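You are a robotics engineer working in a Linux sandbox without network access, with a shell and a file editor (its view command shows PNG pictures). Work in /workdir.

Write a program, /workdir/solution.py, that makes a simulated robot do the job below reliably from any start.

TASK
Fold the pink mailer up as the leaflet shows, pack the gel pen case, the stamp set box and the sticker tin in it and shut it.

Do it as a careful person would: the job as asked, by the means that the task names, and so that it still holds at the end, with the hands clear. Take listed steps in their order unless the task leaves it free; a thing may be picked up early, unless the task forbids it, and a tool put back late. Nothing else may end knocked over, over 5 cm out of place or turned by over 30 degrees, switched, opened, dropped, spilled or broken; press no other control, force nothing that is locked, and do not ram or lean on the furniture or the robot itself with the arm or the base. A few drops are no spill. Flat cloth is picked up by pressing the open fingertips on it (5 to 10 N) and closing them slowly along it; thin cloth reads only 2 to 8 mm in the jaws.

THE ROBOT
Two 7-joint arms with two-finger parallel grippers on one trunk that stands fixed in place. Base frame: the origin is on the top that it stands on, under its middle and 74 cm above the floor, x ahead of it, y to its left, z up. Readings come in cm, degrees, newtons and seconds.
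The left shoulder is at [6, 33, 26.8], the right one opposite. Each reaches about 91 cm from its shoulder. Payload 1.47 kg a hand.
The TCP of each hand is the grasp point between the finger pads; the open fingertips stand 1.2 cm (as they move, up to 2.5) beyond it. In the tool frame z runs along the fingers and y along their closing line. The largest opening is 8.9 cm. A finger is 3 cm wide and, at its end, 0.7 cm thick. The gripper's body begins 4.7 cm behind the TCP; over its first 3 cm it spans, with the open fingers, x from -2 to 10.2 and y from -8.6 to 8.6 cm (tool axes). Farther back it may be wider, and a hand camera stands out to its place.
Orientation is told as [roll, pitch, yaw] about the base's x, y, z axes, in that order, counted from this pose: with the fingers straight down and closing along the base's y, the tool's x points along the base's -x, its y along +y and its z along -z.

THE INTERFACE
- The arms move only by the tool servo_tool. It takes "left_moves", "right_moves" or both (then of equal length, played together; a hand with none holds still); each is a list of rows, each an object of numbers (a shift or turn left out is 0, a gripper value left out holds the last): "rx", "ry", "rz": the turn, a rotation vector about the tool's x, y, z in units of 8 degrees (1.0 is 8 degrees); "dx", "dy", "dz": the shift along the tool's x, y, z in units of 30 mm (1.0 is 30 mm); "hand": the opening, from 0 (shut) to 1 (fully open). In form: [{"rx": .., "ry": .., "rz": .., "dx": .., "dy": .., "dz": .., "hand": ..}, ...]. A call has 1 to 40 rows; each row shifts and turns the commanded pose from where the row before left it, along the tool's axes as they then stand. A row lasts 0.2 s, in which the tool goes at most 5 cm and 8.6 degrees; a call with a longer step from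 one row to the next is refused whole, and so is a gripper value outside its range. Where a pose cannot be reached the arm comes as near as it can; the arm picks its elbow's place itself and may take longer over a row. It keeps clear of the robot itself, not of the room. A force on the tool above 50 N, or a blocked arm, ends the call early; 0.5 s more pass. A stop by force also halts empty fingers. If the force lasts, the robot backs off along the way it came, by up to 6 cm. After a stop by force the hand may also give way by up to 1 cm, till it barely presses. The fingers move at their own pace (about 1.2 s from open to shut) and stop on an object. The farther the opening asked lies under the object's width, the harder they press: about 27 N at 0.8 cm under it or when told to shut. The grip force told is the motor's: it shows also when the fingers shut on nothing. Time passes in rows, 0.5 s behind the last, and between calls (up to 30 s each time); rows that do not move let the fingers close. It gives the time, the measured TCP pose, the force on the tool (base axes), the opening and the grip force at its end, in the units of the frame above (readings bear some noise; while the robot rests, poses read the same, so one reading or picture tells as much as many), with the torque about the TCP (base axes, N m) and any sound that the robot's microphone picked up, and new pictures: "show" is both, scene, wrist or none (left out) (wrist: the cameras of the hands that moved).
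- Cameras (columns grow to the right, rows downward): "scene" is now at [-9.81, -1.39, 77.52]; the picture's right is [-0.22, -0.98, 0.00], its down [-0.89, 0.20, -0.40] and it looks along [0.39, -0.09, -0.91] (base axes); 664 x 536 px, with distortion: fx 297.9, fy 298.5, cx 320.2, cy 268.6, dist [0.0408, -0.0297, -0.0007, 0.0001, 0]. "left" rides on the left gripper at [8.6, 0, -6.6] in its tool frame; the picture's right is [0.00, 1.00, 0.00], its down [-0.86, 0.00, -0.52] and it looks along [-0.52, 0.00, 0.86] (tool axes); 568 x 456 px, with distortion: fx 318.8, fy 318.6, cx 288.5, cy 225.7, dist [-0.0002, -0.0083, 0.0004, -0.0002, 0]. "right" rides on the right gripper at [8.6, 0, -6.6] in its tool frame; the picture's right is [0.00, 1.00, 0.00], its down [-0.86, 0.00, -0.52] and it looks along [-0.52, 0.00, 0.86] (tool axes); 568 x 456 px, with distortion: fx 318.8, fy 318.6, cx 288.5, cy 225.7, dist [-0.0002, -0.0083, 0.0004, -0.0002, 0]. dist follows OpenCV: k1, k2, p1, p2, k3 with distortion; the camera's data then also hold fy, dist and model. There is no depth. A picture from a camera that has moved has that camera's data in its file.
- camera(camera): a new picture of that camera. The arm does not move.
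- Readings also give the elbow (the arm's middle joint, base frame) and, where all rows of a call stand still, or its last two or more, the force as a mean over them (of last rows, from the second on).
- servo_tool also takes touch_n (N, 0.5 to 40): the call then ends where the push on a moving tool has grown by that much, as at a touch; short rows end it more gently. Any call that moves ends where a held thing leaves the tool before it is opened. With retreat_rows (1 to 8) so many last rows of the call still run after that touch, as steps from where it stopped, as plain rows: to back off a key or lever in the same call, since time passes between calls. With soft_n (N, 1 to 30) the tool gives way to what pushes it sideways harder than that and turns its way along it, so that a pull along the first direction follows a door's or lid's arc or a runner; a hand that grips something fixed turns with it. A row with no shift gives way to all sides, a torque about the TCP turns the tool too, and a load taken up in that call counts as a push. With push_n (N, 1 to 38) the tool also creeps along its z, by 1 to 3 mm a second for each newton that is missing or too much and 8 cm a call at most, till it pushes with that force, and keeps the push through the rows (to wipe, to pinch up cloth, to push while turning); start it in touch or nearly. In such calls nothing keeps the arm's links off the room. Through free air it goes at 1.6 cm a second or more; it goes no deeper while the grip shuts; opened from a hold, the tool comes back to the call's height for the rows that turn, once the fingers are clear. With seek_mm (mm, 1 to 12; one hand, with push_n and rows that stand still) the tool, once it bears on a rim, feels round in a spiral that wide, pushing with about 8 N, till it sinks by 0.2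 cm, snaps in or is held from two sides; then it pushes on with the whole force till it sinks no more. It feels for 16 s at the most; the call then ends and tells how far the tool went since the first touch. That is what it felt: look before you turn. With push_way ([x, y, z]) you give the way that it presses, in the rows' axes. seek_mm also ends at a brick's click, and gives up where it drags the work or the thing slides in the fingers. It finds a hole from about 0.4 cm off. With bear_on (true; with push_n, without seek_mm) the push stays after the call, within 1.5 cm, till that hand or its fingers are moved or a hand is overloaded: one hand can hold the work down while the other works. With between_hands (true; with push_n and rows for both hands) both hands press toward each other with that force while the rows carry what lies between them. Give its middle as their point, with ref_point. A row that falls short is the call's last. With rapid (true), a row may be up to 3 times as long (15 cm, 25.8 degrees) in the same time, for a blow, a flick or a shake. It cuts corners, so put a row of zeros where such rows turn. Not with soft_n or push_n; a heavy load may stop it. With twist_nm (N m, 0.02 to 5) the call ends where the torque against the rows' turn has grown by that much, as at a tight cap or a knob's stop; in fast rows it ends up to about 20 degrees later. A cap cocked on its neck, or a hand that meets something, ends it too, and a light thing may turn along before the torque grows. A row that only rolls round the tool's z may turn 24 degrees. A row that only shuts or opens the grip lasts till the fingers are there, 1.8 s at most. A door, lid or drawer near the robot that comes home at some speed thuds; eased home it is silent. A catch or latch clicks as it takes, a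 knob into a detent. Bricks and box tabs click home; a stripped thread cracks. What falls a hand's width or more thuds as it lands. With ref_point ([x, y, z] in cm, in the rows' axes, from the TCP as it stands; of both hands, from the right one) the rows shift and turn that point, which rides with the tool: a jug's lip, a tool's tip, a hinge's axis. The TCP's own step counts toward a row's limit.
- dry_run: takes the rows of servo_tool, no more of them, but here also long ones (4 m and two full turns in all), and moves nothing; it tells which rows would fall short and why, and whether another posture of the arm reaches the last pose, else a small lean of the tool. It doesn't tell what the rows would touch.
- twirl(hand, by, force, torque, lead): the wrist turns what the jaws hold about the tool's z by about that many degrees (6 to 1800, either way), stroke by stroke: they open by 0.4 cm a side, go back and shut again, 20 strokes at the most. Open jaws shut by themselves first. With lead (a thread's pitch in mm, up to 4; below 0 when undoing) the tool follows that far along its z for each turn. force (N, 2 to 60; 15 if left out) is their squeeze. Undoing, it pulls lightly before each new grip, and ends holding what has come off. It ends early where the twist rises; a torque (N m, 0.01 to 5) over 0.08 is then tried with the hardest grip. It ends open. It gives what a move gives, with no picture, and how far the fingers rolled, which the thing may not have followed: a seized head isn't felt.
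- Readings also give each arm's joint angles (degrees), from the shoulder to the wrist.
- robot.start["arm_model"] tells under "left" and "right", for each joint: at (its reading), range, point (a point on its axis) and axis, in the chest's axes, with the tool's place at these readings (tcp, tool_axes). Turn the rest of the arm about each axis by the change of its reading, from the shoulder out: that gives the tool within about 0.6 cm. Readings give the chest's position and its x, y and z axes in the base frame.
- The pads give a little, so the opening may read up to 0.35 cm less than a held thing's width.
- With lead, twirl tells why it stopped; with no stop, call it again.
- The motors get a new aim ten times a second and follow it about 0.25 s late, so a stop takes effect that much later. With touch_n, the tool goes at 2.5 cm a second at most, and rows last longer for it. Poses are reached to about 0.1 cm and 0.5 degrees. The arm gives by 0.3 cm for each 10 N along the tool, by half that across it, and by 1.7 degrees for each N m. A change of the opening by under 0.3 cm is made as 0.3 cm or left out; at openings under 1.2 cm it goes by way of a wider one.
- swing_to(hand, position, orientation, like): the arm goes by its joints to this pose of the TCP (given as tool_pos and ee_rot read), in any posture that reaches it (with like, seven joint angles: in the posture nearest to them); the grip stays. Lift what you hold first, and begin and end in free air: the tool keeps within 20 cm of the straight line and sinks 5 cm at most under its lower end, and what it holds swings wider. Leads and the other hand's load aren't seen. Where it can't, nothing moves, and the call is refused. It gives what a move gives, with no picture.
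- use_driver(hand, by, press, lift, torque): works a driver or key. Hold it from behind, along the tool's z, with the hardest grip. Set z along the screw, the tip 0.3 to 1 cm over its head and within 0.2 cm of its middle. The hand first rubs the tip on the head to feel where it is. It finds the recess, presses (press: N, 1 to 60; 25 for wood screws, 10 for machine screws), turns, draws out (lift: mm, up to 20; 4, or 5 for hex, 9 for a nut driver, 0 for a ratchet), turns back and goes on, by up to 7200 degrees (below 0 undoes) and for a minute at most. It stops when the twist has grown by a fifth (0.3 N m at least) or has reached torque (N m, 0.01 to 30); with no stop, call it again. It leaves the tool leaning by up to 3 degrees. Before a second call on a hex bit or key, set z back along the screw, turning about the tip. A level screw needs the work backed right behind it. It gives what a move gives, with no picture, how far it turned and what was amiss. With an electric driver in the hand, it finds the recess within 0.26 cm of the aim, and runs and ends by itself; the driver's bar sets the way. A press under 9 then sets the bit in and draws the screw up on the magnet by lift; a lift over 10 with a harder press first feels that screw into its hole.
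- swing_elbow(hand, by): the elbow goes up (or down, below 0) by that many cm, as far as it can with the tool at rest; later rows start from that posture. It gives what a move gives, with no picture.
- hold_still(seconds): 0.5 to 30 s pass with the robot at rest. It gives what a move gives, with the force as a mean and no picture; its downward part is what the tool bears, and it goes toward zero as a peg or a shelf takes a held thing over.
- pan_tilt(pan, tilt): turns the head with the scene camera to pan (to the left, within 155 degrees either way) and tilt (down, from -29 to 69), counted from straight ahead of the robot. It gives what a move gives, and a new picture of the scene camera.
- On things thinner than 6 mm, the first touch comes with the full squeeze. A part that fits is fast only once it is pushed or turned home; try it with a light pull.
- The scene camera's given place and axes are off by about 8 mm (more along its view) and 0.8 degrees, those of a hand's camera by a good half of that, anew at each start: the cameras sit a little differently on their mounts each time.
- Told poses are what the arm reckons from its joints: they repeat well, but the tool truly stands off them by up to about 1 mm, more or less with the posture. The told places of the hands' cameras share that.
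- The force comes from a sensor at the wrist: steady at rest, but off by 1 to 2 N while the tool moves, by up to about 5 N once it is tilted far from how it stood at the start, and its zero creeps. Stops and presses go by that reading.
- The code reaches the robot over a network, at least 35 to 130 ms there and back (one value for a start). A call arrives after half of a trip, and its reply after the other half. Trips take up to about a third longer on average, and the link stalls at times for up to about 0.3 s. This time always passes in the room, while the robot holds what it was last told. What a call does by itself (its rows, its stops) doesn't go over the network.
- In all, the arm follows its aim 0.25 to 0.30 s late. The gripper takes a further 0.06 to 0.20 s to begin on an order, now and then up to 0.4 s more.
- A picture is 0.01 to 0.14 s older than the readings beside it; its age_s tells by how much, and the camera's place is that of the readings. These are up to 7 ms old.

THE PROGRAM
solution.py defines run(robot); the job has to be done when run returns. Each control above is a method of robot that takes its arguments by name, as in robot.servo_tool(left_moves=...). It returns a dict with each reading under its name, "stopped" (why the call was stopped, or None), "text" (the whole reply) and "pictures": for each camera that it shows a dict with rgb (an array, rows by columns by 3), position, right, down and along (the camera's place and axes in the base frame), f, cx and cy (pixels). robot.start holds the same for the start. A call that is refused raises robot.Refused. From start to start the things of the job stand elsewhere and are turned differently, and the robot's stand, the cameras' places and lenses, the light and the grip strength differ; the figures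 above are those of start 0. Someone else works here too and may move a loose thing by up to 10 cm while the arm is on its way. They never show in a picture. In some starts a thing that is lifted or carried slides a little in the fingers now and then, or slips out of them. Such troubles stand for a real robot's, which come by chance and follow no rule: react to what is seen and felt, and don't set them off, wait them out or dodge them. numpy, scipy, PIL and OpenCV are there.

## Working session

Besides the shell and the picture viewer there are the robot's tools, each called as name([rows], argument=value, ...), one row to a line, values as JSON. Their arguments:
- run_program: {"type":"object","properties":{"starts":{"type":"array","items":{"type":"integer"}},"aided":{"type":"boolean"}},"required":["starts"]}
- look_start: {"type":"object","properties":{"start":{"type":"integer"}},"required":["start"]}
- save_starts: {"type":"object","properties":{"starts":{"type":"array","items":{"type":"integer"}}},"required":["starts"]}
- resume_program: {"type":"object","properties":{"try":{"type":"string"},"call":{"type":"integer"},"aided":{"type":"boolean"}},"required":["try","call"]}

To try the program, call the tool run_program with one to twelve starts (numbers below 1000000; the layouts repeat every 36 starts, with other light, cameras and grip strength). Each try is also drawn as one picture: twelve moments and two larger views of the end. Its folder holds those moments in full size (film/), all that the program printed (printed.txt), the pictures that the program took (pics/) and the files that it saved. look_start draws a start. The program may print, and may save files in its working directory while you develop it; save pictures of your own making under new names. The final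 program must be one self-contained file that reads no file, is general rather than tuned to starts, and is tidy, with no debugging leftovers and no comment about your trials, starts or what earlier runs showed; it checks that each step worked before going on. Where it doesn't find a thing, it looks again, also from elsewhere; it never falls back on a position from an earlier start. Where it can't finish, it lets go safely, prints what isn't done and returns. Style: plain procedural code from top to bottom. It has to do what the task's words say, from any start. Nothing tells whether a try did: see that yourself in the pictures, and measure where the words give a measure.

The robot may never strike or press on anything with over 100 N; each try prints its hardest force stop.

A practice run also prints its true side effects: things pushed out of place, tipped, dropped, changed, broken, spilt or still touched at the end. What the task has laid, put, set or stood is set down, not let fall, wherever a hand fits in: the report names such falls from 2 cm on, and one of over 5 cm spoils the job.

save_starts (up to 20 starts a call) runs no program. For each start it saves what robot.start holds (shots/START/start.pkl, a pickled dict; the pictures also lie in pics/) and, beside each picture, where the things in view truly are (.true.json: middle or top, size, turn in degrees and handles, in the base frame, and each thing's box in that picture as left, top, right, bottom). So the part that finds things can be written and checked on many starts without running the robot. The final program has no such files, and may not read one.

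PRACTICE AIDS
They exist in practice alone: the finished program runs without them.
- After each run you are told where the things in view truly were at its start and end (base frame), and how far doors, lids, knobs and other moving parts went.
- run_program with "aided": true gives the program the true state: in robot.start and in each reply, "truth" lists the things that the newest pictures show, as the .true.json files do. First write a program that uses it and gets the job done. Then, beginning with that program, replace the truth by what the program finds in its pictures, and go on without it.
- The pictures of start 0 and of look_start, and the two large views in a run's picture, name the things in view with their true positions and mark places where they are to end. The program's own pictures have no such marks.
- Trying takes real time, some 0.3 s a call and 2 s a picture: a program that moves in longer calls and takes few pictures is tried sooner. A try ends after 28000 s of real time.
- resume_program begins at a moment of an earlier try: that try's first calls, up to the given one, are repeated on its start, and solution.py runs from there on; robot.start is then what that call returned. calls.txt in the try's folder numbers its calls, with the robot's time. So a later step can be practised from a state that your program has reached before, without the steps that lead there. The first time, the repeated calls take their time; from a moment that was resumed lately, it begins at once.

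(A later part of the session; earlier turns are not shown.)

```bash
cd /workdir; cat src/a_core.py src/b_arm.py
```

```text
"""Folds the pink mailer, packs the gel pen case, the stamp set box and the sticker tin in it and shuts it."""
import re

import numpy as np
import cv2
from scipy import ndimage
from scipy.spatial.transform import Rotation

# Lengths are in cm, angles in degrees, forces in newtons. A pose is a 4 x 4 matrix.
HANDS = ('left', 'right')
SIDE = {'left': 1, 'right': -1}
OTHER = {'left': 'right', 'right': 'left'}
X, Y, Z = np.eye(3)
FULL = 8.88
TOOL_DOWN = np.diag([-1.0, 1.0, -1.0])
STATE = {}


class Trouble(Exception):
    """A step has failed."""


# ---------------------------------------------------------------- geometry

def sin(a):
    return np.sin(np.radians(a))


def cos(a):
    return np.cos(np.radians(a))


def unit(v):
    return np.asarray(v, float) / np.linalg.norm(v)


def turn(axis, angle):
    return Rotation.from_rotvec(np.radians(angle) * np.asarray(axis, float)).as_matrix()


def pose(position, axes=np.eye(3)):
    T = np.eye(4)
    T[:3, :3] = axes
    T[:3, 3] = position
    return T


def shift(x=0.0, y=0.0, z=0.0):
    return pose([x, y, z])


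def about(point, axis, angle):
    """The turn about an axis through a point."""
    R = turn(axis, angle)
    return pose(np.asarray(point, float) - R @ point, R)


def flat_pose(x, y, yaw, z=0.0):
    return pose([x, y, z], turn(Z, yaw))


def yaw_of(T):
    return np.degrees(np.arctan2(T[1, 0], T[0, 0]))


def apply(T, points):
    return np.asarray(points, float) @ T[:3, :3].T + T[:3, 3]


def carried(frames, points):
    """Points as they lie in each of many frames."""
    return np.einsum('nij,kj->nki', frames[:, :3, :3], np.asarray(points, float)) + frames[:, None, :3, 3]


def inverse(T):
    return pose(-T[:3, :3].T @ T[:3, 3], T[:3, :3].T)


def tool_axes(wrist_side, camera_side):
    """Tool axes with the wrist and the camera towards the given sides of the fingertips."""
    z = -unit(wrist_side)
    x = unit(camera_side - z * np.dot(camera_side, z))
    return np.column_stack([x, np.cross(z, x), z])


def tip_length(width):
    """How far the fingertips stand beyond the TCP at this opening."""
    return np.sqrt(5.5 ** 2 - (width / 2 - 0.9) ** 2) - 3.0


def fingers_at(point, axes, width=0.0, spot=(0.0, 0.0)):
    """The waypoint (pose, opening) that puts a spot (tool x, y) of the fingertips' plane on a point."""
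    return pose(np.asarray(point, float) - axes @ [spot[0], spot[1], tip_length(width)], axes), width


def placed(T, waypoints):
    return [(T @ P, width) for P, width in waypoints]


# ---------------------------------------------------------------- moving

def measured(hand):
    reply = STATE['reply']
    axes = Rotation.from_euler('xyz', reply[hand + '_ee_rot'], degrees=True).as_matrix() @ TOOL_DOWN
    return pose(reply[hand + '_tool_pos'], axes)


def force(hand):
    return np.array(STATE['reply'][hand + '_wrist_force'], float)


def torque(hand):
    return np.array(STATE['reply'][hand + '_ft_torque'], float)


def opening(hand):
    return STATE['reply'][hand + '_gripper_width']


def joints(hand):
    return np.array(STATE['reply'][hand + '_joint angles'], float)


def aim(hand):
    """The waypoint that the hand was last told."""
    return STATE['aim'][hand]


def take_measured_aim(hand):
    STATE['aim'][hand] = measured(hand), STATE['aim'][hand][1]


def split_into_rows(ways, step, swivel):
    """Waypoints for every row, per hand, from the hands' aims along their ways."""
    last = {hand: aim(hand) for hand in ways}
    rows = {hand: [] for hand in ways}
    for targets in zip(*ways.values()):
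        legs = {}
        for hand, (T, width) in zip(ways, targets):
            start = last[hand][0]
            legs[hand] = T[:3, 3] - start[:3, 3], Rotation.from_matrix(start[:3, :3].T @ T[:3, :3]).as_rotvec(), width
        count = int(max(max(1, np.ceil(np.linalg.norm(d) / step - 1e-6), np.ceil(np.degrees(np.linalg.norm(r)) / swivel - 1e-6))
                        for d, r, _ in legs.values()))
        for hand, (d, r, width) in legs.items():
            start, start_width = last[hand]
            for k in np.arange(1, count + 1) / count:
                axes = start[:3, :3] @ Rotation.from_rotvec(k * r).as_matrix()
                rows[hand].append((pose(start[:3, 3] + k * d, axes), start_width + k * (width - start_width)))
            last[hand] = rows[hand][-1]
    return rows


def row_between(a, b):
    step = inverse(a[0]) @ b[0]
    values = np.r_[step[:3, 3] / 3.0, Rotation.from_matrix(step[:3, :3]).as_rotvec(degrees=True) / 8.0]
    row = dict(zip(('dx', 'dy', 'dz', 'rx', 'ry', 'rz'), map(float, values)))
    if abs(a[1] - b[1]) > 1e-6:
        row['hand'] = float(np.clip(b[1] / FULL, 0, 1))
    return row


def take_reply(reply):
    STATE['reply'] = reply
    STATE['clicks'] += sum(line.count('click') for line in reply['text'].splitlines() if line.startswith('heard'))
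    return reply


def move_hands(ways, step=3.0, swivel=8.0, carrying=False, resumes=3, **options):
    """Takes one or both hands along their waypoints. Tells whether they got to the end."""
    rows = split_into_rows(ways, step, swivel)
    count = len(next(iter(rows.values())))
    for first in range(0, count, 40):
        moves = {}
        for hand in rows:
            part = [aim(hand)] + rows[hand][first:first + 40]
            moves[hand + '_moves'] = [row_between(a, b) for a, b in zip(part, part[1:])]
            STATE['aim'][hand] = part[-1]
        reply = take_reply(STATE['robot'].servo_tool(**moves, **options))
        if reply['stopped']:
            note('stopped:', reply['stopped'])
            # A stop drops the aims of both hands. One for card that parts from the fingers does no harm.
            row = re.search(r'row (\d+)', reply['stopped'])
            at = min(first + (int(row.group(1)) if row else 40), count) - 1
            rest = {hand: rows.get(hand, [aim(hand)] * count)[at:] for hand in HANDS}
            for hand in HANDS:
                STATE['aim'][hand] = measured(hand), rest[hand][0][1]
            if carrying or not resumes or 'left the tool' not in reply['stopped']:
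                return False
            return move_hands(rest, step, swivel, resumes=resumes - 1, **options)
        astray = any(pose_gap(measured(hand), aim(hand)[0]) > 2.5 + 0.1 * np.linalg.norm(force(hand)) for hand in rows)
        if astray or 'out of reach' in reply['text']:
            for hand in rows:
                note('short:', hand, round(pose_gap(measured(hand), aim(hand)[0]), 1), joints(hand), [l[l.index('can:'):] for l in reply['text'].splitlines() if 'out of reach' in l])
                take_measured_aim(hand)
            return False
    return True


def pose_gap(A, B):
    """The distance between two poses, a degree counting as 0.2 cm."""
    step = inverse(A) @ B
    return np.linalg.norm(step[:3, 3]) + 0.2 * np.degrees(Rotation.from_matrix(step[:3, :3]).magnitude())


def move(hand, way, step=3.0, swivel=8.0, **options):
    return move_hands({hand: way}, step, swivel, **options)


def nudge(hand, offset, step=3.0, **options):
    T, width = aim(hand)
    return move(hand, [(pose(offset) @ T, width)], step, **options)


def grip(hand, width):
    """Opens or shuts the fingers and gives the opening that they reach."""
    STATE['aim'][hand] = aim(hand)[0], width
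    if take_reply(STATE['robot'].servo_tool(**{hand + '_moves': [{'hand': float(width / FULL)}, {'dx': 0.0}]}))['stopped']:
        note('grip stopped', STATE['reply']['stopped'])
        aims = {h: [aim(h)] * 4 for h in HANDS}
        for h in HANDS:
            take_measured_aim(h)
        move_hands(aims)
    return opening(hand)


def wait(seconds):
    take_reply(STATE['robot'].hold_still(seconds=float(seconds)))


def lag(hand):
    """How far a hand stands above the pose that it was told."""
    return measured(hand)[2, 3] - aim(hand)[0][2, 3]


def press_down(hand, push, give=0.0):
    """Lowers a hand that hovers just over something until it bears on it with this force, or as nearly as the arm's give allows.
    It may yield (cm for each newton) to what pushes it sideways."""
    zero = force(hand)
    nudge(hand, -0.7 * Z, 0.35)
    for _ in range(9):
        felt = force(hand) - zero
        down, aside = np.clip(min((push - felt[2]) / 30, 3.1 - lag(hand)), 0, 0.6), give * felt[:2]
        if down < push / 200 and np.linalg.norm(aside) < 0.12:
            break
        if not nudge(hand, [*aside, -down], 0.3) and 'blocked' in (STATE['reply']['stopped'] or ''):
            return False
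    return force(hand)[2] - zero[2] > 0.6 * push


# ---------------------------------------------------------------- the arms' reach

SHORTEST, UPRIGHT_SHORTEST, LONGEST = 14.5, 11.5, 62.0


def load_arms(start):
    chest = pose(start['chest position'], np.array(start['chest axes']).T)
    STATE['arms'] = {}
    for hand in HANDS:
        model = start['arm_model'][hand]
        axes = np.array([unit(a) for a in model['axis']]) @ chest[:3, :3].T
        cross = np.array([np.cross(np.eye(3), a) for a in axes])
        tool = chest @ pose(model['tcp'], Rotation.from_matrix(np.array(model['tool_axes']).T).as_matrix())
        STATE['arms'][hand] = dict(at=np.array(model['at']), range=np.array(model['range']), axes=axes, cross=cross,
                                   cross2=cross @ cross, points=apply(chest, model['point']), tool=tool)


def forward(hand, angles):
    """The tool's pose and the joints' points and axes at these joint angles."""
    arm = STATE['arms'][hand]
    change = np.radians(angles - arm['at'])[:, None, None]
    turns = np.eye(3) + np.sin(change) * arm['cross'] + (1 - np.cos(change)) * arm['cross2']
    R, p, points, axes = np.eye(3), np.zeros(3), np.empty((7, 3)), np.empty((7, 3))
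    for i in range(7):
        points[i], axes[i] = R @ arm['points'][i] + p, R @ arm['axes'][i]
        R = R @ turns[i]
        p = points[i] - R @ arm['points'][i]
    return pose(p, R) @ arm['tool'], points, axes


def solve_joints(hand, T, angles, rounds=40, settle=0):
    """Joint angles near the given ones that reach a pose, or None. The first `settle` rounds also ease the posture."""
    low, high = (STATE['arms'][hand]['range'] + [4, -4]).T
    for k in range(rounds):
        now, points, axes = forward(hand, angles)
        error = np.r_[T[:3, 3] - now[:3, 3], 25 * cv2.Rodrigues(T[:3, :3] @ now[:3, :3].T)[0].ravel()]
        size = np.linalg.norm(error)
        if size < 0.1 and k >= settle:
            return angles
        J = np.vstack([np.cross(axes, now[:3, 3] - points).T, 25 * axes.T])
        J_inv = J.T @ np.linalg.inv(J @ J.T + 2.0 * np.eye(6))
        change = J_inv @ error * min(1, 12 / (size + 1e-9))
        if k < settle:
            ease = -0.3 * ((2 * angles - low - high) / (high - low)) ** 5 - np.radians(angles) * [0, 0, 0.1, 0, 0.03, 0, 0]
            change += ease - J_inv @ (J @ ease)
        angles = np.clip(angles + np.degrees(change), low, high)
    return None


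def strain(hand, angles):
    low, high = STATE['arms'][hand]['range'].T
    return np.sum(((2 * angles - low - high) / (high - low)) ** 6) + np.radians(angles) ** 2 @ [0, 0, 0.3, 0, 0.05, 0, 0]


def posture_for(hand, T):
    """Easy joint angles for a pose, or None."""
    arm = STATE['arms'][hand]
    wrist = apply(T, [0, 0, -25]) - arm['points'][0]
    bearing = np.degrees(np.arctan2(wrist[1], wrist[0])) * np.sign(arm['axes'][0][2])
    found = []
    for twist, bend in ((0, 70), (70, 70), (-70, 70), (0, -20)):
        for roll in (-100, 100):
            found.append(solve_joints(hand, T, np.array([bearing, 10, 0, 90, twist, bend, roll], float), 60, 35))
    return min((angles for angles in found if angles is not None), key=lambda angles: strain(hand, angles), default=None)


def swing(hand, waypoint):
    """Goes by the joints to a waypoint in free air, in an easy posture."""
    T, width = waypoint
    angles = posture_for(hand, T)
    if angles is None:
        note('no posture', hand, T[:3, 3])
        return False
    orientation = Rotation.from_matrix(T[:3, :3] @ TOOL_DOWN).as_euler('xyz', degrees=True)
    try:
        take_reply(STATE['robot'].swing_to(hand=hand, position=T[:3, 3].tolist(), orientation=orientation.tolist(), like=angles.tolist()))
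    except STATE['robot'].Refused as why:
        note('swing refused', hand, why)
        return False
    if STATE['reply']['stopped'] or pose_gap(measured(hand), T) > 1.0:
        note('swing stopped', STATE['reply']['stopped'])
        take_measured_aim(hand)
        return False
    STATE['aim'][hand] = T, aim(hand)[1]
    return True


def untwist(hand):
    """Where a free arm has wound itself into a strained posture, swings it into an easy one, high over the table."""
    here, now = aim(hand), strain(hand, joints(hand))
    if now < 0.2:
        return
    above = eased(hand, (shift(z=max(40 - here[0][2, 3], 0)) @ here[0], here[1]))
    angles = posture_for(hand, above[0])
    if angles is not None and strain(hand, angles) < 0.8 * now - 0.1:
        note('untwist', hand, joints(hand).round(), angles.round())
        move(hand, [above], 4.5)
        swing(hand, above)
        move(hand, [here], 4.5)


def shoulder(hand):
    return STATE['arms'][hand]['points'][0]


def stretch(hand, T):
    """How far the middle of the wrist is from the shoulder, for one pose of the tool or for many."""
    z = T[..., :3, 2]
    line = T[..., :3, 3] - 26.9 * z - shoulder(hand)
    along = np.sum(line * z, axis=-1)
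    return np.hypot(along, np.linalg.norm(line - along[..., None] * z, axis=-1) - 7.6)


def wrist_roll(hand, T):
    """How far the camera's side is turned from the way that the arm points."""
    out = T[..., :2, 3] - 26.9 * T[..., :2, 2] - shoulder(hand)[:2]
    return (np.degrees(np.arctan2(T[..., 1, 0], T[..., 0, 0]) - np.arctan2(out[..., 1], out[..., 0])) + 180) % 360 - 180


def eased(hand, waypoint):
    """The waypoint, with the wrist leaning towards the shoulder as far as the arm's length asks."""
    T, width = waypoint
    tips = apply(T, [0, 0, tip_length(width)])
    for _ in range(90):
        if stretch(hand, T) <= LONGEST:
            break
        T = about(tips, unit(np.cross(shoulder(hand) - tips, T[:3, 2])), 0.5) @ T
    return T, width


def polar(hand, T, roll):
    """A pose as seen from the shoulder: bearing, distance, height, the camera's roll (near the given one) and the lean."""
    x, y, z = T[:3, 3] - shoulder(hand) * [1, 1, 0]
    bearing = np.degrees(np.arctan2(y, x))
    axis = np.cross(-Z, T[:3, 2])
    lean = axis / np.sinc(np.arccos(np.clip(-T[2, 2], -1, 1)) / np.pi)
    heading = yaw_of(Rotation.from_rotvec(-lean).as_matrix() @ T[:3, :3])
    return np.array([bearing, np.hypot(x, y), z, roll + (heading - bearing - roll + 180) % 360 - 180, *lean[:2]])


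def round_shoulder(hand, start, end, height=0.0):
    """A way between two waypoints that goes round the shoulder, no lower than a height."""
    roll = wrist_roll(hand, start[0])
    if abs(roll) > 120 and pose_gap(start[0], measured(hand)) < 3:
        roll = SIDE[hand] * joints(hand)[6]
    ends = np.array([polar(hand, start[0], roll), polar(hand, end[0], wrist_roll(hand, end[0]))])
    ends[:, 2] = np.maximum(ends[:, 2], height)
    count = 2 + int(np.max(np.abs(ends[1] - ends[0])[:4] / [12, 12, 12, 30]))
    way = []
    for bearing, distance, z, roll, *lean in np.linspace(*ends, count):
        axes = Rotation.from_rotvec([*lean, 0]).as_matrix() @ turn(Z, bearing + roll + 180) @ TOOL_DOWN
        way.append(eased(hand, (pose(shoulder(hand) * [1, 1, 0] + [distance * cos(bearing), distance * sin(bearing), z], axes), end[1])))
    return way + [end] if pose_gap(way[-1][0], end[0]) > 0.1 else way


def travel(hand, waypoint, height=0.0, step=4.5, carrying=False):
    """Takes a hand through free air to a waypoint, no lower than a height on the way."""
    way = round_shoulder(hand, aim(hand), waypoint, height)
    if move(hand, way, step, 8.4, carrying=carrying):
        return True
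    above = max(way[-2:], key=lambda w: w[0][2, 3]) if height else waypoint
    return not STATE['reply']['stopped'] and swing(hand, above) and move(hand, [waypoint], step, carrying=carrying)


def hand_balls(width):
    """Balls (middle in the tool's frame, radius) that cover a hand and its wrist."""
    tip = tip_length(width)
    fingers = [(x, s * (width / 2 + y), tip - z, r) for s in (1, -1)
               for x, y, z, r in ((0.8, 0.3, 0.7, 1.0), (-0.8, 0.3, 0.7, 1.0), (0, 0.6, 2.2, 1.7), (0, 1.0, 4.2, 1.8), (0, 2.6, 6.3, 2.0))]
    return np.array(fingers + [(0, 0, -6.5, 2.8), (0, 4.5, -7.5, 2.4), (0, -4.5, -7.5, 2.4), (8.8, 0, -6.8, 3.0), (6, 0, -10, 3.0),
                               (-3.5, 0, -10.6, 3.0), (0, 0, -11.5, 5.0), (0, 0, -17, 4.8), (0, 0, -22, 4.8), (0, 0, -27, 5.2)])


def robot_balls(hand):
    """Balls in the base frame that cover an arm as it stands."""
    balls = hand_balls(opening(hand))
    _, points, _ = forward(hand, joints(hand))
    chain = [points[0] * [1, 1, 0], points[0], points[3], points[5], points[6]]
    links = [np.r_[p, 6.5] for a, b in zip(chain, chain[1:]) for p in np.linspace(a, b, 8)]
    return np.vstack([np.c_[apply(measured(hand), balls[:, :3]), balls[:, 3]], links])
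```

```bash
cd /workdir; cat src/c_blank.py src/d_sight.py src/e_ways.py
```

```text
# ---------------------------------------------------------------- the mailer
# Its frame lies on the table under the middle of its floor: x to the front wall, y to the left.

CARD = 0.3
HALF_DEPTH, HALF_WIDTH, WALL = 5.75, 9.58, 6.65
EAR_HINGE, WING_HINGE, LID_HINGE, TUCK_HINGE = 9.25, 8.42, -12.49, -23.65


def both_halves(half):
    return half + [(x, -y) for x, y in half[::-1]]


def list_panels():
    """Per panel, as the blank lies flat: its parent, a point of its crease, the way it extends and its outline."""
    panels = {
        'floor': (None, None, None, both_halves([(5.75, 9.58), (-5.75, 9.58)])),
        'front': ('floor', (5.75, 0), (1, 0), both_halves([(12.4, 9.25), (5.75, 9.25)])),
        'back': ('floor', (-5.75, 0), (-1, 0), both_halves([(-5.75, 9.25), (LID_HINGE, 9.25)])),
        'lid': ('back', (LID_HINGE, 0), (-1, 0), both_halves([(LID_HINGE, 8.42), (TUCK_HINGE, 8.42)])),
        'tuck': ('lid', (TUCK_HINGE, 0), (-1, 0), both_halves([(TUCK_HINGE, 8.0), (-27.7, 8.0), (-29.15, 7.4), (-29.78, 6.0)]))}
    ear = [(6.03, 9.25), (12.2, 9.25), (12.2, 11.7), (10.7, 14.55), (6.03, 14.55)]
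    for hand, s in SIDE.items():
        for name, parent, crease, outline in (
                ('front ear', 'front', EAR_HINGE, ear),
                ('back ear', 'back', EAR_HINGE, [(-x, y) for x, y in ear]),
                ('outer', 'floor', 9.58, [(5.9, 9.58), (5.9, 16.28), (-5.9, 16.28), (-5.9, 9.58)]),
                ('top', hand + ' outer', 16.28, [(5.45, 16.28), (5.45, 16.97), (-5.45, 16.97), (-5.45, 16.28)]),
                ('inner', hand + ' top', 16.97, [(5.45, 16.97), (5.2, 23.45), (-5.2, 23.45), (-5.45, 16.97)]),
                ('wing', 'lid', WING_HINGE, [(-12.7, 8.42), (-13.35, 10.3), (-15.0, 12.5), (-17.6, 14.22), (-20.95, 14.22), (-23.0, 8.42)])):
            panels[hand + ' ' + name] = parent, (0, s * crease), (0, s), [(x, s * y) for x, y in outline]
    return panels


PANELS = list_panels()


def panel_poses(folds):
    """Where each panel has gone from the flat blank, given the creases' angles."""
    poses = {}
    for name, (parent, crease, way, _) in PANELS.items():
        if parent is None:
            poses[name] = np.eye(4)
        elif folds.get(name):
            poses[name] = poses[parent] @ about([*crease, CARD / 2], np.cross([*way, 0], Z), folds[name])
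        else:
            poses[name] = poses[parent]
    return poses


# ---------------------------------------------------------------- seeing

POST = np.array([(-7, 0, z, 5.0) for z in range(0, 45, 4)])
MOUNT_DOUBT = np.array([0.4, 0.4, 0.7, 0.45, 0.45, 0.45])


def take_picture(hand):
    picture = dict(STATE['robot'].camera(camera=hand)['pictures'][hand], hand=hand)
    picture['balls'] = np.vstack([robot_balls(h) for h in HANDS] + [POST])
    return prepared(picture)


def prepared(picture):
    """The picture with its tints (red and blue against green), its pinkness and the part that the robot leaves free."""
    rgb = cv2.GaussianBlur(picture['rgb'].astype(np.float32), (0, 0), 0.7)
    logs = np.log(rgb + 10)
    red, blue = logs[..., 0] - logs[..., 1], logs[..., 2] - logs[..., 1]
    faded = np.interp(rgb[..., 1], [155, 200], [1, 2.5]).astype(np.float32)
    pink = np.clip(faded * np.minimum(red + blue, 2 * (red - 0.7 * blue)), 0, 0.6) * np.clip((rgb[..., 0] - 30) / 35, 0, 1)
    free = np.ones(pink.shape, np.uint8)
    balls = picture['balls']
    depths = apply(inverse(camera_pose(picture)), balls[:, :3])[:, 2]
    for pixel, radius, depth in zip(project(picture, balls[:, :3]), balls[:, 3], depths):
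        if depth > 2 * radius:
            cv2.circle(free, tuple(int(c) for c in pixel), int(picture['f'] * radius / depth), 0, -1)
    return dict(picture, red=red, blue=blue, light=rgb.mean(-1), pink=pink, free=free.astype(np.float32))


def camera_pose(picture, mount=None):
    """The camera's pose: as told, and corrected for the way it sits on its mount."""
    mount = STATE['mount'][picture['hand']] if mount is None else mount
    told = pose(picture['position'], np.column_stack([picture['right'], picture['down'], picture['along']]))
    return told @ pose(mount[:3], Rotation.from_rotvec(mount[3:], degrees=True).as_matrix())


def project(picture, points, mount=None):
    p = apply(inverse(camera_pose(picture, mount)), points)
    x, y = np.moveaxis(p[..., :2] / np.maximum(p[..., 2:], 0.5), -1, 0)
    k1, k2, p1, p2, k3 = picture['dist']
    r2 = np.minimum(x * x + y * y, 2.0)
    gain = 1 + r2 * (k1 + r2 * (k2 + r2 * k3))
    near = r2 < 2.0
    return np.stack([picture['cx'] + picture['f'] * (x * gain + near * (2 * p1 * x * y + p2 * (r2 + 2 * x * x))),
                     picture['cy'] + picture['fy'] * (y * gain + near * (2 * p2 * x * y + p1 * (r2 + 2 * y * y)))], -1)


def sample(image, pixels):
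    pixels = np.clip(pixels, -100, 2000).astype(np.float32)
    return cv2.remap(image, pixels[..., 0], pixels[..., 1], cv2.INTER_LINEAR)


def plane(corner, size, cell, z):
    """The points of a level grid; rows run along x and columns along y."""
    x, y = np.meshgrid(*[c + np.arange(0, s, cell) for c, s in zip(corner, size)], indexing='ij')
    return np.stack([x, y, np.full_like(x, z, float)], -1)


def stencil(outlines, yaw, cell, reach):
    """A mask of outlines turned by an angle, with their origin in its middle."""
    half = int(reach / cell)
    mask = np.zeros((2 * half + 1,) * 2, np.uint8)
    for corners in outlines:
        corners = np.asarray(corners, float)[:, :2] @ turn(Z, yaw)[:2, :2].T / cell + half
        cv2.fillPoly(mask, [np.round(corners[:, ::-1] * 16).astype(np.int32)], 255, cv2.LINE_AA, 4)
    return mask.astype(np.float32) / 255


def correlate(grid, mask):
    return cv2.filter2D(grid.astype(np.float32), -1, mask, borderType=cv2.BORDER_CONSTANT)


def list_rim_points():
    """Points along the panels' edges: the panel's number, the point and one a little outside it."""
    rows = []
    for number, panel in enumerate(PANELS.values()):
        corners = np.array(panel[3], float)
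        for a, b in zip(corners, np.roll(corners, -1, 0)):
            out = unit([b[1] - a[1], a[0] - b[0]])
            out *= np.sign(out @ (a + b - 2 * corners.mean(0)))
            count = int(np.linalg.norm(b - a) / 0.6)
            along = unit(b - a)
            for share in (np.arange(count) + 0.5) / max(count, 1):
                p = a + share * (b - a)
                rows.append([number, *p, CARD / 2, *(p + 0.2 * along), CARD / 2, *(p + 0.2 * out), CARD / 2])
    rows = np.array(rows)
    return rows[:, 0].astype(int), rows[:, 1:].reshape(-1, 3, 3)


RIM_PANEL, RIM_POINTS = list_rim_points()


def rim_points(B, folds):
    poses = (B @ np.array(list(panel_poses(folds).values())))[RIM_PANEL]
    return np.einsum('nij,nkj->nki', poses[:, :3, :3], RIM_POINTS) + poses[:, None, :3, 3]


def silhouette(picture, B, folds, mount=None):
    mask = np.zeros(picture['pink'].shape, np.uint8)
    for name, T in panel_poses(folds).items():
        corners = project(picture, apply(B @ T, [(x, y, CARD / 2) for x, y in PANELS[name][3]]), mount)
        cv2.fillPoly(mask, [np.round(np.clip(corners, -2000, 2000) * 16).astype(np.int32)], 1, cv2.LINE_8, 4)
    return mask.astype(np.float32)


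def outline(picture, B, folds, mount=None):
    """The rim points that lie on the model's outline in a picture: their numbers, places, normals and pixels to the cm."""
    points = rim_points(B, folds)
    at, along, out = np.moveaxis(project(picture, points, mount), 1, 0)
    normal = (along - at)[:, ::-1] * [1, -1]
    normal /= np.linalg.norm(normal, axis=1, keepdims=True) + 1e-9
    normal *= np.sign(np.sum(normal * (out - at), 1, keepdims=True))
    scale = picture['f'] / np.linalg.norm(points[:, 0] - picture['position'], axis=1, keepdims=True)
    across = at[:, None] + normal[:, None] * (scale * [-0.5, 0.3, 0.55, 0.9])[..., None]
    inside = sample(silhouette(picture, B, folds, mount), across) > 0.5
    chosen = np.flatnonzero(inside[:, 0] & ~inside[:, 1:].any(1) & (sample(picture['free'], across).min(1) > 0.99))
    return chosen, at[chosen], normal[chosen], scale[chosen]


def match_edges(picture, B, folds, mount, reach):
    """Pairs the model's outline with pink edges up to a distance away.
    Gives the rim points' numbers, their normals, the edges' places in the picture, and how many were looked for."""
    chosen, at, normal, scale = outline(picture, B, folds, mount)
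    if not len(chosen):
        return chosen, normal, at, 0
    steps = np.arange(-int(reach * scale.max()) - 4, int(reach * scale.max()) + 5)
    line = at[:, None] + normal[:, None] * steps[:, None]
    profile = sample(picture['pink'], line)
    drop = (profile[:, :-4] + profile[:, 1:-3] - profile[:, 3:-1] - profile[:, 4:]) / 2
    steps = steps[2:-2]
    worth = np.minimum(drop, 0.2 + 0.2 * drop) * (1 - 0.5 * (steps / (reach * scale + 1)) ** 2) * (sample(picture['free'], line)[:, 2:-2] > 0.99)
    best = np.clip(np.argmax(worth, 1), 1, len(steps) - 2)
    rows = np.arange(len(best))
    before, peak, after = (drop[rows, best + k] for k in (-1, 0, 1))
    offset = steps[best] + np.clip(0.5 * (after - before) / np.maximum(2 * peak - before - after, 1e-3), -1.5, 1.5)
    good = (peak > 0.13) & (worth[rows, best] > 0.07)
    return chosen[good], normal[good], (at + normal * offset[:, None])[good], len(chosen)


def fit_mailer(pictures, B, folds, loose=(), calibrate=False, reaches=(2.0, 1.2, 0.7, 0.4, 0.3)):
    """Fits the mailer's pose, its loose creases and perhaps the cameras' mounts to the outline in pictures.
    Gives the pose, the creases' angles, the mounts and the share of the outline that agrees."""
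    count = 3 + len(loose)
    doubt = np.r_[3.0, 3.0, 10.0, [15.0] * len(loose), np.tile(MOUNT_DOUBT, 2 * calibrate)]
    values = np.r_[np.zeros(count), [m for hand in HANDS for m in STATE['mount'][hand]] * calibrate]

    def model(values):
        mounts = dict(zip(HANDS, values[count:].reshape(2, 6))) if calibrate else STATE['mount']
        return B @ flat_pose(*values[:3]), dict(folds, **{n: folds.get(n, 0) + v for n, v in zip(loose, values[3:])}), mounts

    def misses(values):
        now, angles, mounts = model(values)
        points = rim_points(now, angles)[:, 0]
        return np.concatenate([np.sum((project(p, points[chosen], mounts[p['hand']]) - edges) * normal, 1)
                               for p, (chosen, normal, edges, _) in zip(pictures, matches)])

    for reach in reaches:
        now, angles, mounts = model(values)
        matches = [match_edges(p, now, angles, mounts[p['hand']], reach) for p in pictures]
        for _ in range(3):
            miss = misses(values)
            J = np.array([misses(values + 0.01 * e) - miss for e in np.eye(len(values))]).T / 0.01
            weight = 0.4 / (1 + (miss / (4.0 * reach)) ** 2) ** 2
            values = values - np.linalg.solve(J.T * weight @ J + np.diag(doubt ** -2), J.T * weight @ miss + values / doubt ** 2)
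    looked = sum(m[3] for m in matches)
    return (*model(values), np.sum(np.abs(misses(values)) < 2.0) / max(looked, 40))


def search_mailer(picture, B, folds):
    """The pose near B at which the mailer's outline best parts pink from the rest of a picture."""
    chosen = outline(picture, B, folds)[0]
    if not len(chosen):
        return B
    points = rim_points(np.eye(4), folds)[chosen]
    frames = np.array([B @ flat_pose(x, y, yaw) for x in np.arange(-12, 13, 1.5) for y in np.arange(-12, 13, 1.5) for yaw in range(-42, 43, 7)])
    inner, outer = (sample(np.minimum(picture['pink'], 0.3), project(picture, carried(frames, points[:, 0] + k * (points[:, 2] - points[:, 0]))))
                    for k in (-5, 5))
    return frames[np.argmax(np.mean(inner - outer, 1))]


# ---------------------------------------------------------------- the map of the table

MAP_CORNER, MAP_SIZE = np.array([-20.0, -110.0]), (120, 220)
BLANK_OUTLINES = [panel[3] for panel in PANELS.values()]


def map_layers(pictures):
    """Per square centimetre of the table's plane: whether it is seen, pink, dark or of the table's colour.
    Each spot is taken from the nearest picture that is not too bright there."""
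    grid = plane(MAP_CORNER - 0.25, MAP_SIZE, 0.5, 0.0)
    nearest = np.full(grid.shape[:2], np.inf)
    layers = np.zeros(grid.shape[:2] + (4,), np.float32)
    for picture in pictures:
        pixels = project(picture, grid)
        red, blue, light, pink, free = (sample(picture[name], pixels) for name in ('red', 'blue', 'light', 'pink', 'free'))
        seen = free > 0.99
        bright = np.percentile(light[seen], 90)
        plain = seen & (light > 0.6 * bright) & (pink < 0.2)
        table = (np.hypot(red - np.median(red[plain]), 0.7 * (blue - np.median(blue[plain]))) < 0.11) & (light > 0.35 * bright)
        distance = np.where(seen, np.linalg.norm(grid - picture['position'], axis=-1) * (1 + (light > 195)), np.inf)
        layers[distance < nearest] = np.stack([seen, pink > 0.25, light < 0.3 * bright, table], -1)[distance < nearest]
        nearest = np.minimum(nearest, distance)
    return np.moveaxis(cv2.resize(layers, MAP_SIZE[::-1], interpolation=cv2.INTER_AREA), -1, 0)


def find_blank(pictures):
    """The flat blank's rough pose in the pictures, or None."""
    seen, pink, dark, table = map_layers(pictures)
    best = 0, None
    for yaw in range(-180, 180, 4):
        inner = stencil(BLANK_OUTLINES, yaw, 1.0, 35)
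        around = cv2.dilate(inner, np.ones((5, 5))) - inner
        score = (correlate(pink - (seen - pink), inner) - correlate(pink, around)) / inner.sum()
        cell = np.unravel_index(np.argmax(score), score.shape)
        if score[cell] > best[0]:
            best = score[cell], flat_pose(*(MAP_CORNER + cell), yaw)
    return best[1] if best[0] > 0.4 else None


# ---------------------------------------------------------------- the things to pack

# Their length, width and height, and their tint (red, blue) against the table.
ITEMS = {'gel pen case': ((13.5, 4.0, 1.6), (-0.75, 0.0)),
         'stamp set box': ((9.5, 4.8, 1.7), (0.0, -0.7)),
         'sticker tin': ((7.0, 4.5, 1.6), (0.1, 0.45))}
BOARD = 0.6


def oblong(length, width):
    return both_halves([(length / 2, width / 2), (-length / 2, width / 2)])


def find_item(picture, name, corner, size, cell, base=BOARD, yaws=range(0, 180, 6)):
    """Looks in a part of the table for an item's coloured rim round its white label. Gives how well it fits, and its pose."""
    (length, width, height), tint = ITEMS[name]
    pixels = project(picture, plane(corner, size, cell, base + height))
    red, blue, light, free = (sample(picture[layer], pixels) for layer in ('red', 'blue', 'light', 'free'))
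    tints = np.stack([red - 0.11, blue + 0.16], -1)
    along, aside = tints @ unit(tint), np.abs(tints @ unit([-tint[1], tint[0]]))
    colour = np.clip((along - 1.5 * np.maximum(aside - 0.12, 0)) / np.linalg.norm(tint), 0, 1) * np.clip(light / 40, 0, 1) * free
    scores = []
    for yaw in yaws:
        whole, label, halo = (stencil([oblong(*s)], yaw, cell, length / 2 + 2) for s in (
            (length, width), (0.72 * length, 0.56 * width), (length + 3, width + 3)))
        rim = (whole - label) / np.sum(whole - label)
        rest = 0.6 * label / label.sum() + 0.4 * (halo - whole) / np.sum(halo - whole)
        on_rim, off_rim = correlate(colour, rim), correlate(colour, rest)
        spread = np.sqrt(np.maximum(2 * correlate(colour ** 2, rim + rest) - (on_rim + off_rim) ** 2, 0))
        scores.append((on_rim - off_rim) / (spread + 0.12))
    scores = np.array(scores)
    k, i, j = np.unravel_index(np.argmax(scores), scores.shape)
    return scores[k, i, j], flat_pose(corner[0] + i * cell, corner[1] + j * cell, yaws[k], base)


# ---------------------------------------------------------------- the hands' ways round the mailer
# A way is a list of waypoints in the mailer's frame, for the left hand. The right hand takes its mirror image.

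MIRROR = np.diag([1.0, -1.0, 1.0, 1.0])
RIM, LIFTED = 7.0, 75
HINGE = np.array([-HALF_DEPTH, 0, 6.89])


def sided(hand, way):
    return way if hand == 'left' else [(MIRROR @ T @ MIRROR, width) for T, width in way]


def leaning(lean, camera=X, ahead=0.0):
    """Tool axes with the wrist leaning out to the side, and perhaps a little to the front."""
    return turn(Y, ahead) @ tool_axes(Z * cos(lean) + Y * sin(lean), camera)


def pokes(points, lean=52, ahead=0.0):
    """Shut fingers that come in from the side."""
    return [fingers_at(point, leaning(lean, X, ahead)) for point in points]


def prop(point, axes):
    """Shut fingers with their lowest corner on a point."""
    return fingers_at(point, axes, 0.0, -np.sign(np.round(axes[2, :2], 3)) * [1.4, 0.6])


def pad(x, y, z, tilt, width=FULL, lean=0.0):
    """The front finger's tip on a point, the hand closing across the front wall."""
    axes = leaning(lean, Y, tilt)
    return fingers_at([x, y, z], axes, width, (0, width / 2 * np.sign(axes[0, 1])))


def front_pinch(y=4.0, z=3.0, width=0.0, angle=90):
    """Fingers on either side of the front wall, which stands at an angle."""
    T, _ = fingers_at([HALF_DEPTH, y, z], leaning(15, Y), max(width, CARD))
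    return about([HALF_DEPTH, 0, CARD / 2], Y, 90 - angle) @ T, width


def straddle(x, y, z, width):
    """Fingers on either side of a side wall."""
    return fingers_at([x, y, z], leaning(0, X, 4), width)


def roller(y, z, lean, width):
    """The inner finger's tip on a point, the hand closing across a side wall."""
    axes = leaning(lean, X, 4)
    return fingers_at([0.5, y, z], axes, width, (0, -np.sign(axes[1, 1]) * width / 2))


def on_rim(y, z):
    return fingers_at([0, y, z], leaning(20, Y), FULL, (-1.5, 0))


def edges(points, y=2.0, edge=-1, ahead=6):
    """The rear (-1) or front (1) lower corner of shut fingers on points (x, z)."""
    axes = leaning(50, X, ahead)
    return [fingers_at([x, y, z], axes, 0.0, (1.5 * edge, -0.65 * np.sign(axes[2, 1]))) for x, z in points]


LOOKOUT = pokes([(6, 17, 22)], 25)
WING_VIEW, LID_VIEW = pokes([(-6, 21, 19)], 42), pokes([(0, 22, 15)], 50)
LOOKOUTS = LOOKOUT + pokes([(12, 18, 28)], 15) + pokes([(8, 6, 36)], 0)
OVERLOOKS = [fingers_at(point, leaning(15, -Y)) for point in ([-4, 11, 24], [16, 8, 20])]
ON_FLOOR = [fingers_at([0, 0, CARD], leaning(0), 7.0), fingers_at([0, 6, CARD], leaning(20, Y), 7.0, (1.5, 0))]


def lifting_way(y):
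    """The front finger goes under the half raised front wall, carries its edge up and ends astride the wall."""
    y = min(y + 5, 4)
    way = [pad(13.5, y, 2, 15), pad(13, y, 0.25, 15)]
    for angle in (8, 16, 24, 32, 42, 52, 62, 73):
        x, z = HALF_DEPTH + 0.15 * sin(angle) + WALL * cos(angle), 0.15 - 0.15 * cos(angle) + WALL * sin(angle)
        bite, lag = np.interp(angle, [32, 50], [0.5, 0.1]), np.interp(angle, [8, 42, 73], [0.7, 0.9, 3.4])
        way.append(pad(x - bite - lag * sin(15) / cos(15), y, max(0.25, z - lag), 15, lean=np.interp(angle, [42, 73], [0, 15])))
    return way + [pad(6.75, y, 2.85, 15, 1.5, 15), front_pinch(y, angle=LIFTED)]


def tipped(angle):
    """How the front wall moves when the floor is tipped over the back crease and the wall is kept nearly upright."""
    return (shift(z=-np.interp(angle, [60, 90], [0, 0.15])) @ about([-HALF_DEPTH, 0, CARD / 2], -Y, angle)
            @ about([HALF_DEPTH, 0, CARD / 2], -Y, min(5, angle / 9) - angle))


def ear_way(end, wall, up):
    """Round an ear of the front (1) or back (-1) wall, which stands at an angle, folding it in."""
    sweep = [(-2.6 if end > 0 else -3.3, 13.3), (1.0, 13.1), (3.5, 11.6), (5.2, 9.6), (5.0, 7.5), (4.0, 5.9), (2.9, 5.2)]
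    return pokes([(end * (HALF_DEPTH + up * cos(wall) - inside * sin(wall)), y,
                   CARD / 2 + up * sin(wall) + max(0, inside - 1.5) * cos(wall)) for inside, y in sweep])


TO_FRONT_EAR = pokes([(8.4, 16, 11)])
TO_BACK_EAR = pokes([(1, 6, 3), (0, 9, 3.5), (0, 12, 5), (-1, 17.5, 4), (-9.5, 17.5, 3)])
FROM_BACK_EAR = pokes([(-2, 5.4, 3), (-1.2, 5.4, 9), (0, 17.5, 11)])
RIGHTING_BACK = pokes([(-15, 17.5, 12), (-15, 12.8, 12), (-6, 12.8, 13.5), (-11, 12.8, 13.5), (-11, 17.5, 13.5), (0, 17.5, 13)])
UNDER_SIDE = [roller(26, 11, 42, 0), roller(25, 2.8, 42, 0), roller(21.6, 2.8, 42, 0)]
SIDE_UP = [roller(9.7 + 12.3 * cos(a), 12.3 * sin(a), 43, np.interp(a, [10, 85], [0, 5.0])) for a in (25, 40, 55, 70, 85)]
SIDE_OVER = [roller(*row) for row in (
    (9.0, 11.0, 40, 5.0), (7.4, 10.0, 30, 4.8), (6.6, 8.8, 20, 4.6), (6.5, 7.0, 10, 4.5), (6.5, 5.8, 0, 4.4), (6.5, 4.2, 0, 3.9),
    (6.5, 2.3, 0, 3.5), (6.8, 1.9, 0, 3.1), *[(9.8 - width, 0.95, 0, width) for width in np.arange(2.8, 1.2, -0.3)], (8.75, 0.95, 0, 1.0))]
SIDE_AGAIN = [roller(*row) for row in (
    (14, 14, 50, 7.0), (14, 8.6, 50, 7.0), (10, 8.6, 50, 7.0), (7.8, 9.6, 50, 7.0), (6.2, 10, 50, 7.0), (6.6, 8.5, 40, 5.2), (6.5, 7.0, 20, 4.5))] + SIDE_OVER[4:]


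def wing_way(lid):
    """Round a wing of the lid, which leans forward by an angle, folding it in; and the way out again.
    The push begins low down and far out, where it bends the wing's crease sooner than the lid's."""
    sweep = [(7, 19, 5.6), (-3.6, 19, 2.7), (-3.6, 12.5, 2.7), (0, 12.5, 2.7), (1.8, 11.7, 2.9), (3.2, 10.5, 3.8), (4.6, 8.6, 5.0),
             (4.8, 6.3, 5.6), (3.6, 4.6, 5.6), (2.0, 3.8, 5.6)]
    out = [(5.7, 4.5, 5.6), (8.2, 7, 5.6), (8.7, 17, 5.6)]
    return [pokes(apply(about(HINGE, Y, lid), HINGE + part)) for part in (sweep, out)]


def bending_way():
    """Against the lid's inside, bending it back."""
    spots = [apply(about(HINGE, Y, angle), HINGE + [1.7, 3.8, 6.5]) for angle in (0, -20, -40, -62)]
    return pokes([(1, 15, 14), (0, 3.8, 13.4)] + spots, ahead=18)


def lid_spot(lid, along):
    """A point (x, z) on the lid's outside."""
    return apply(about(HINGE, Y, lid), HINGE + [-CARD / 2, 0, along])[::2]


def behind_lid(lid):
    return [edges([lid_spot(lid - 15, 9.5)], y, 1, 0)[0] for y in (19, 6)]


TUCK_BEND = edges([(9.5, 7.3), (9.45, 4.5), (9.35, 1.7), (8.75, 2.6), (7.9, 4.0), (6.9, 5.8), (5.8, 7.4), (4.4, 7.8)])
TUCK_ROUND = edges([(6.5, 7.6), (10, 8), (10.5, 14), (6.3, 14.5)])
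TUCK_IN = edges([(6.3, 12), (5.6, 10.9), (4.5, 10.6), (3.1, 10.7), (3.3, 9.6), (3.8, 8.4), (4.3, 7.5)])
LID_HOME = edges([lid_spot(a, 10) for a in (58, 70, 78, 85, 90, 91.5)], 2, 1, 0)


def item_grasp(end, lean, back):
    """Fingers across an item, in the frame under its middle, with the camera over one end and the wrist leaning to the other."""
    axes = tool_axes(Z * cos(lean) - end * X * sin(lean), end * X)
    return pose([-end * back, 0, 0.4 + 1.5 * sin(lean)], axes)


GRASPS = [item_grasp(end, lean, back) for lean, back in ((0, 0.0), (20, 0.0), (20, 2.4)) for end in (1, -1)]
```

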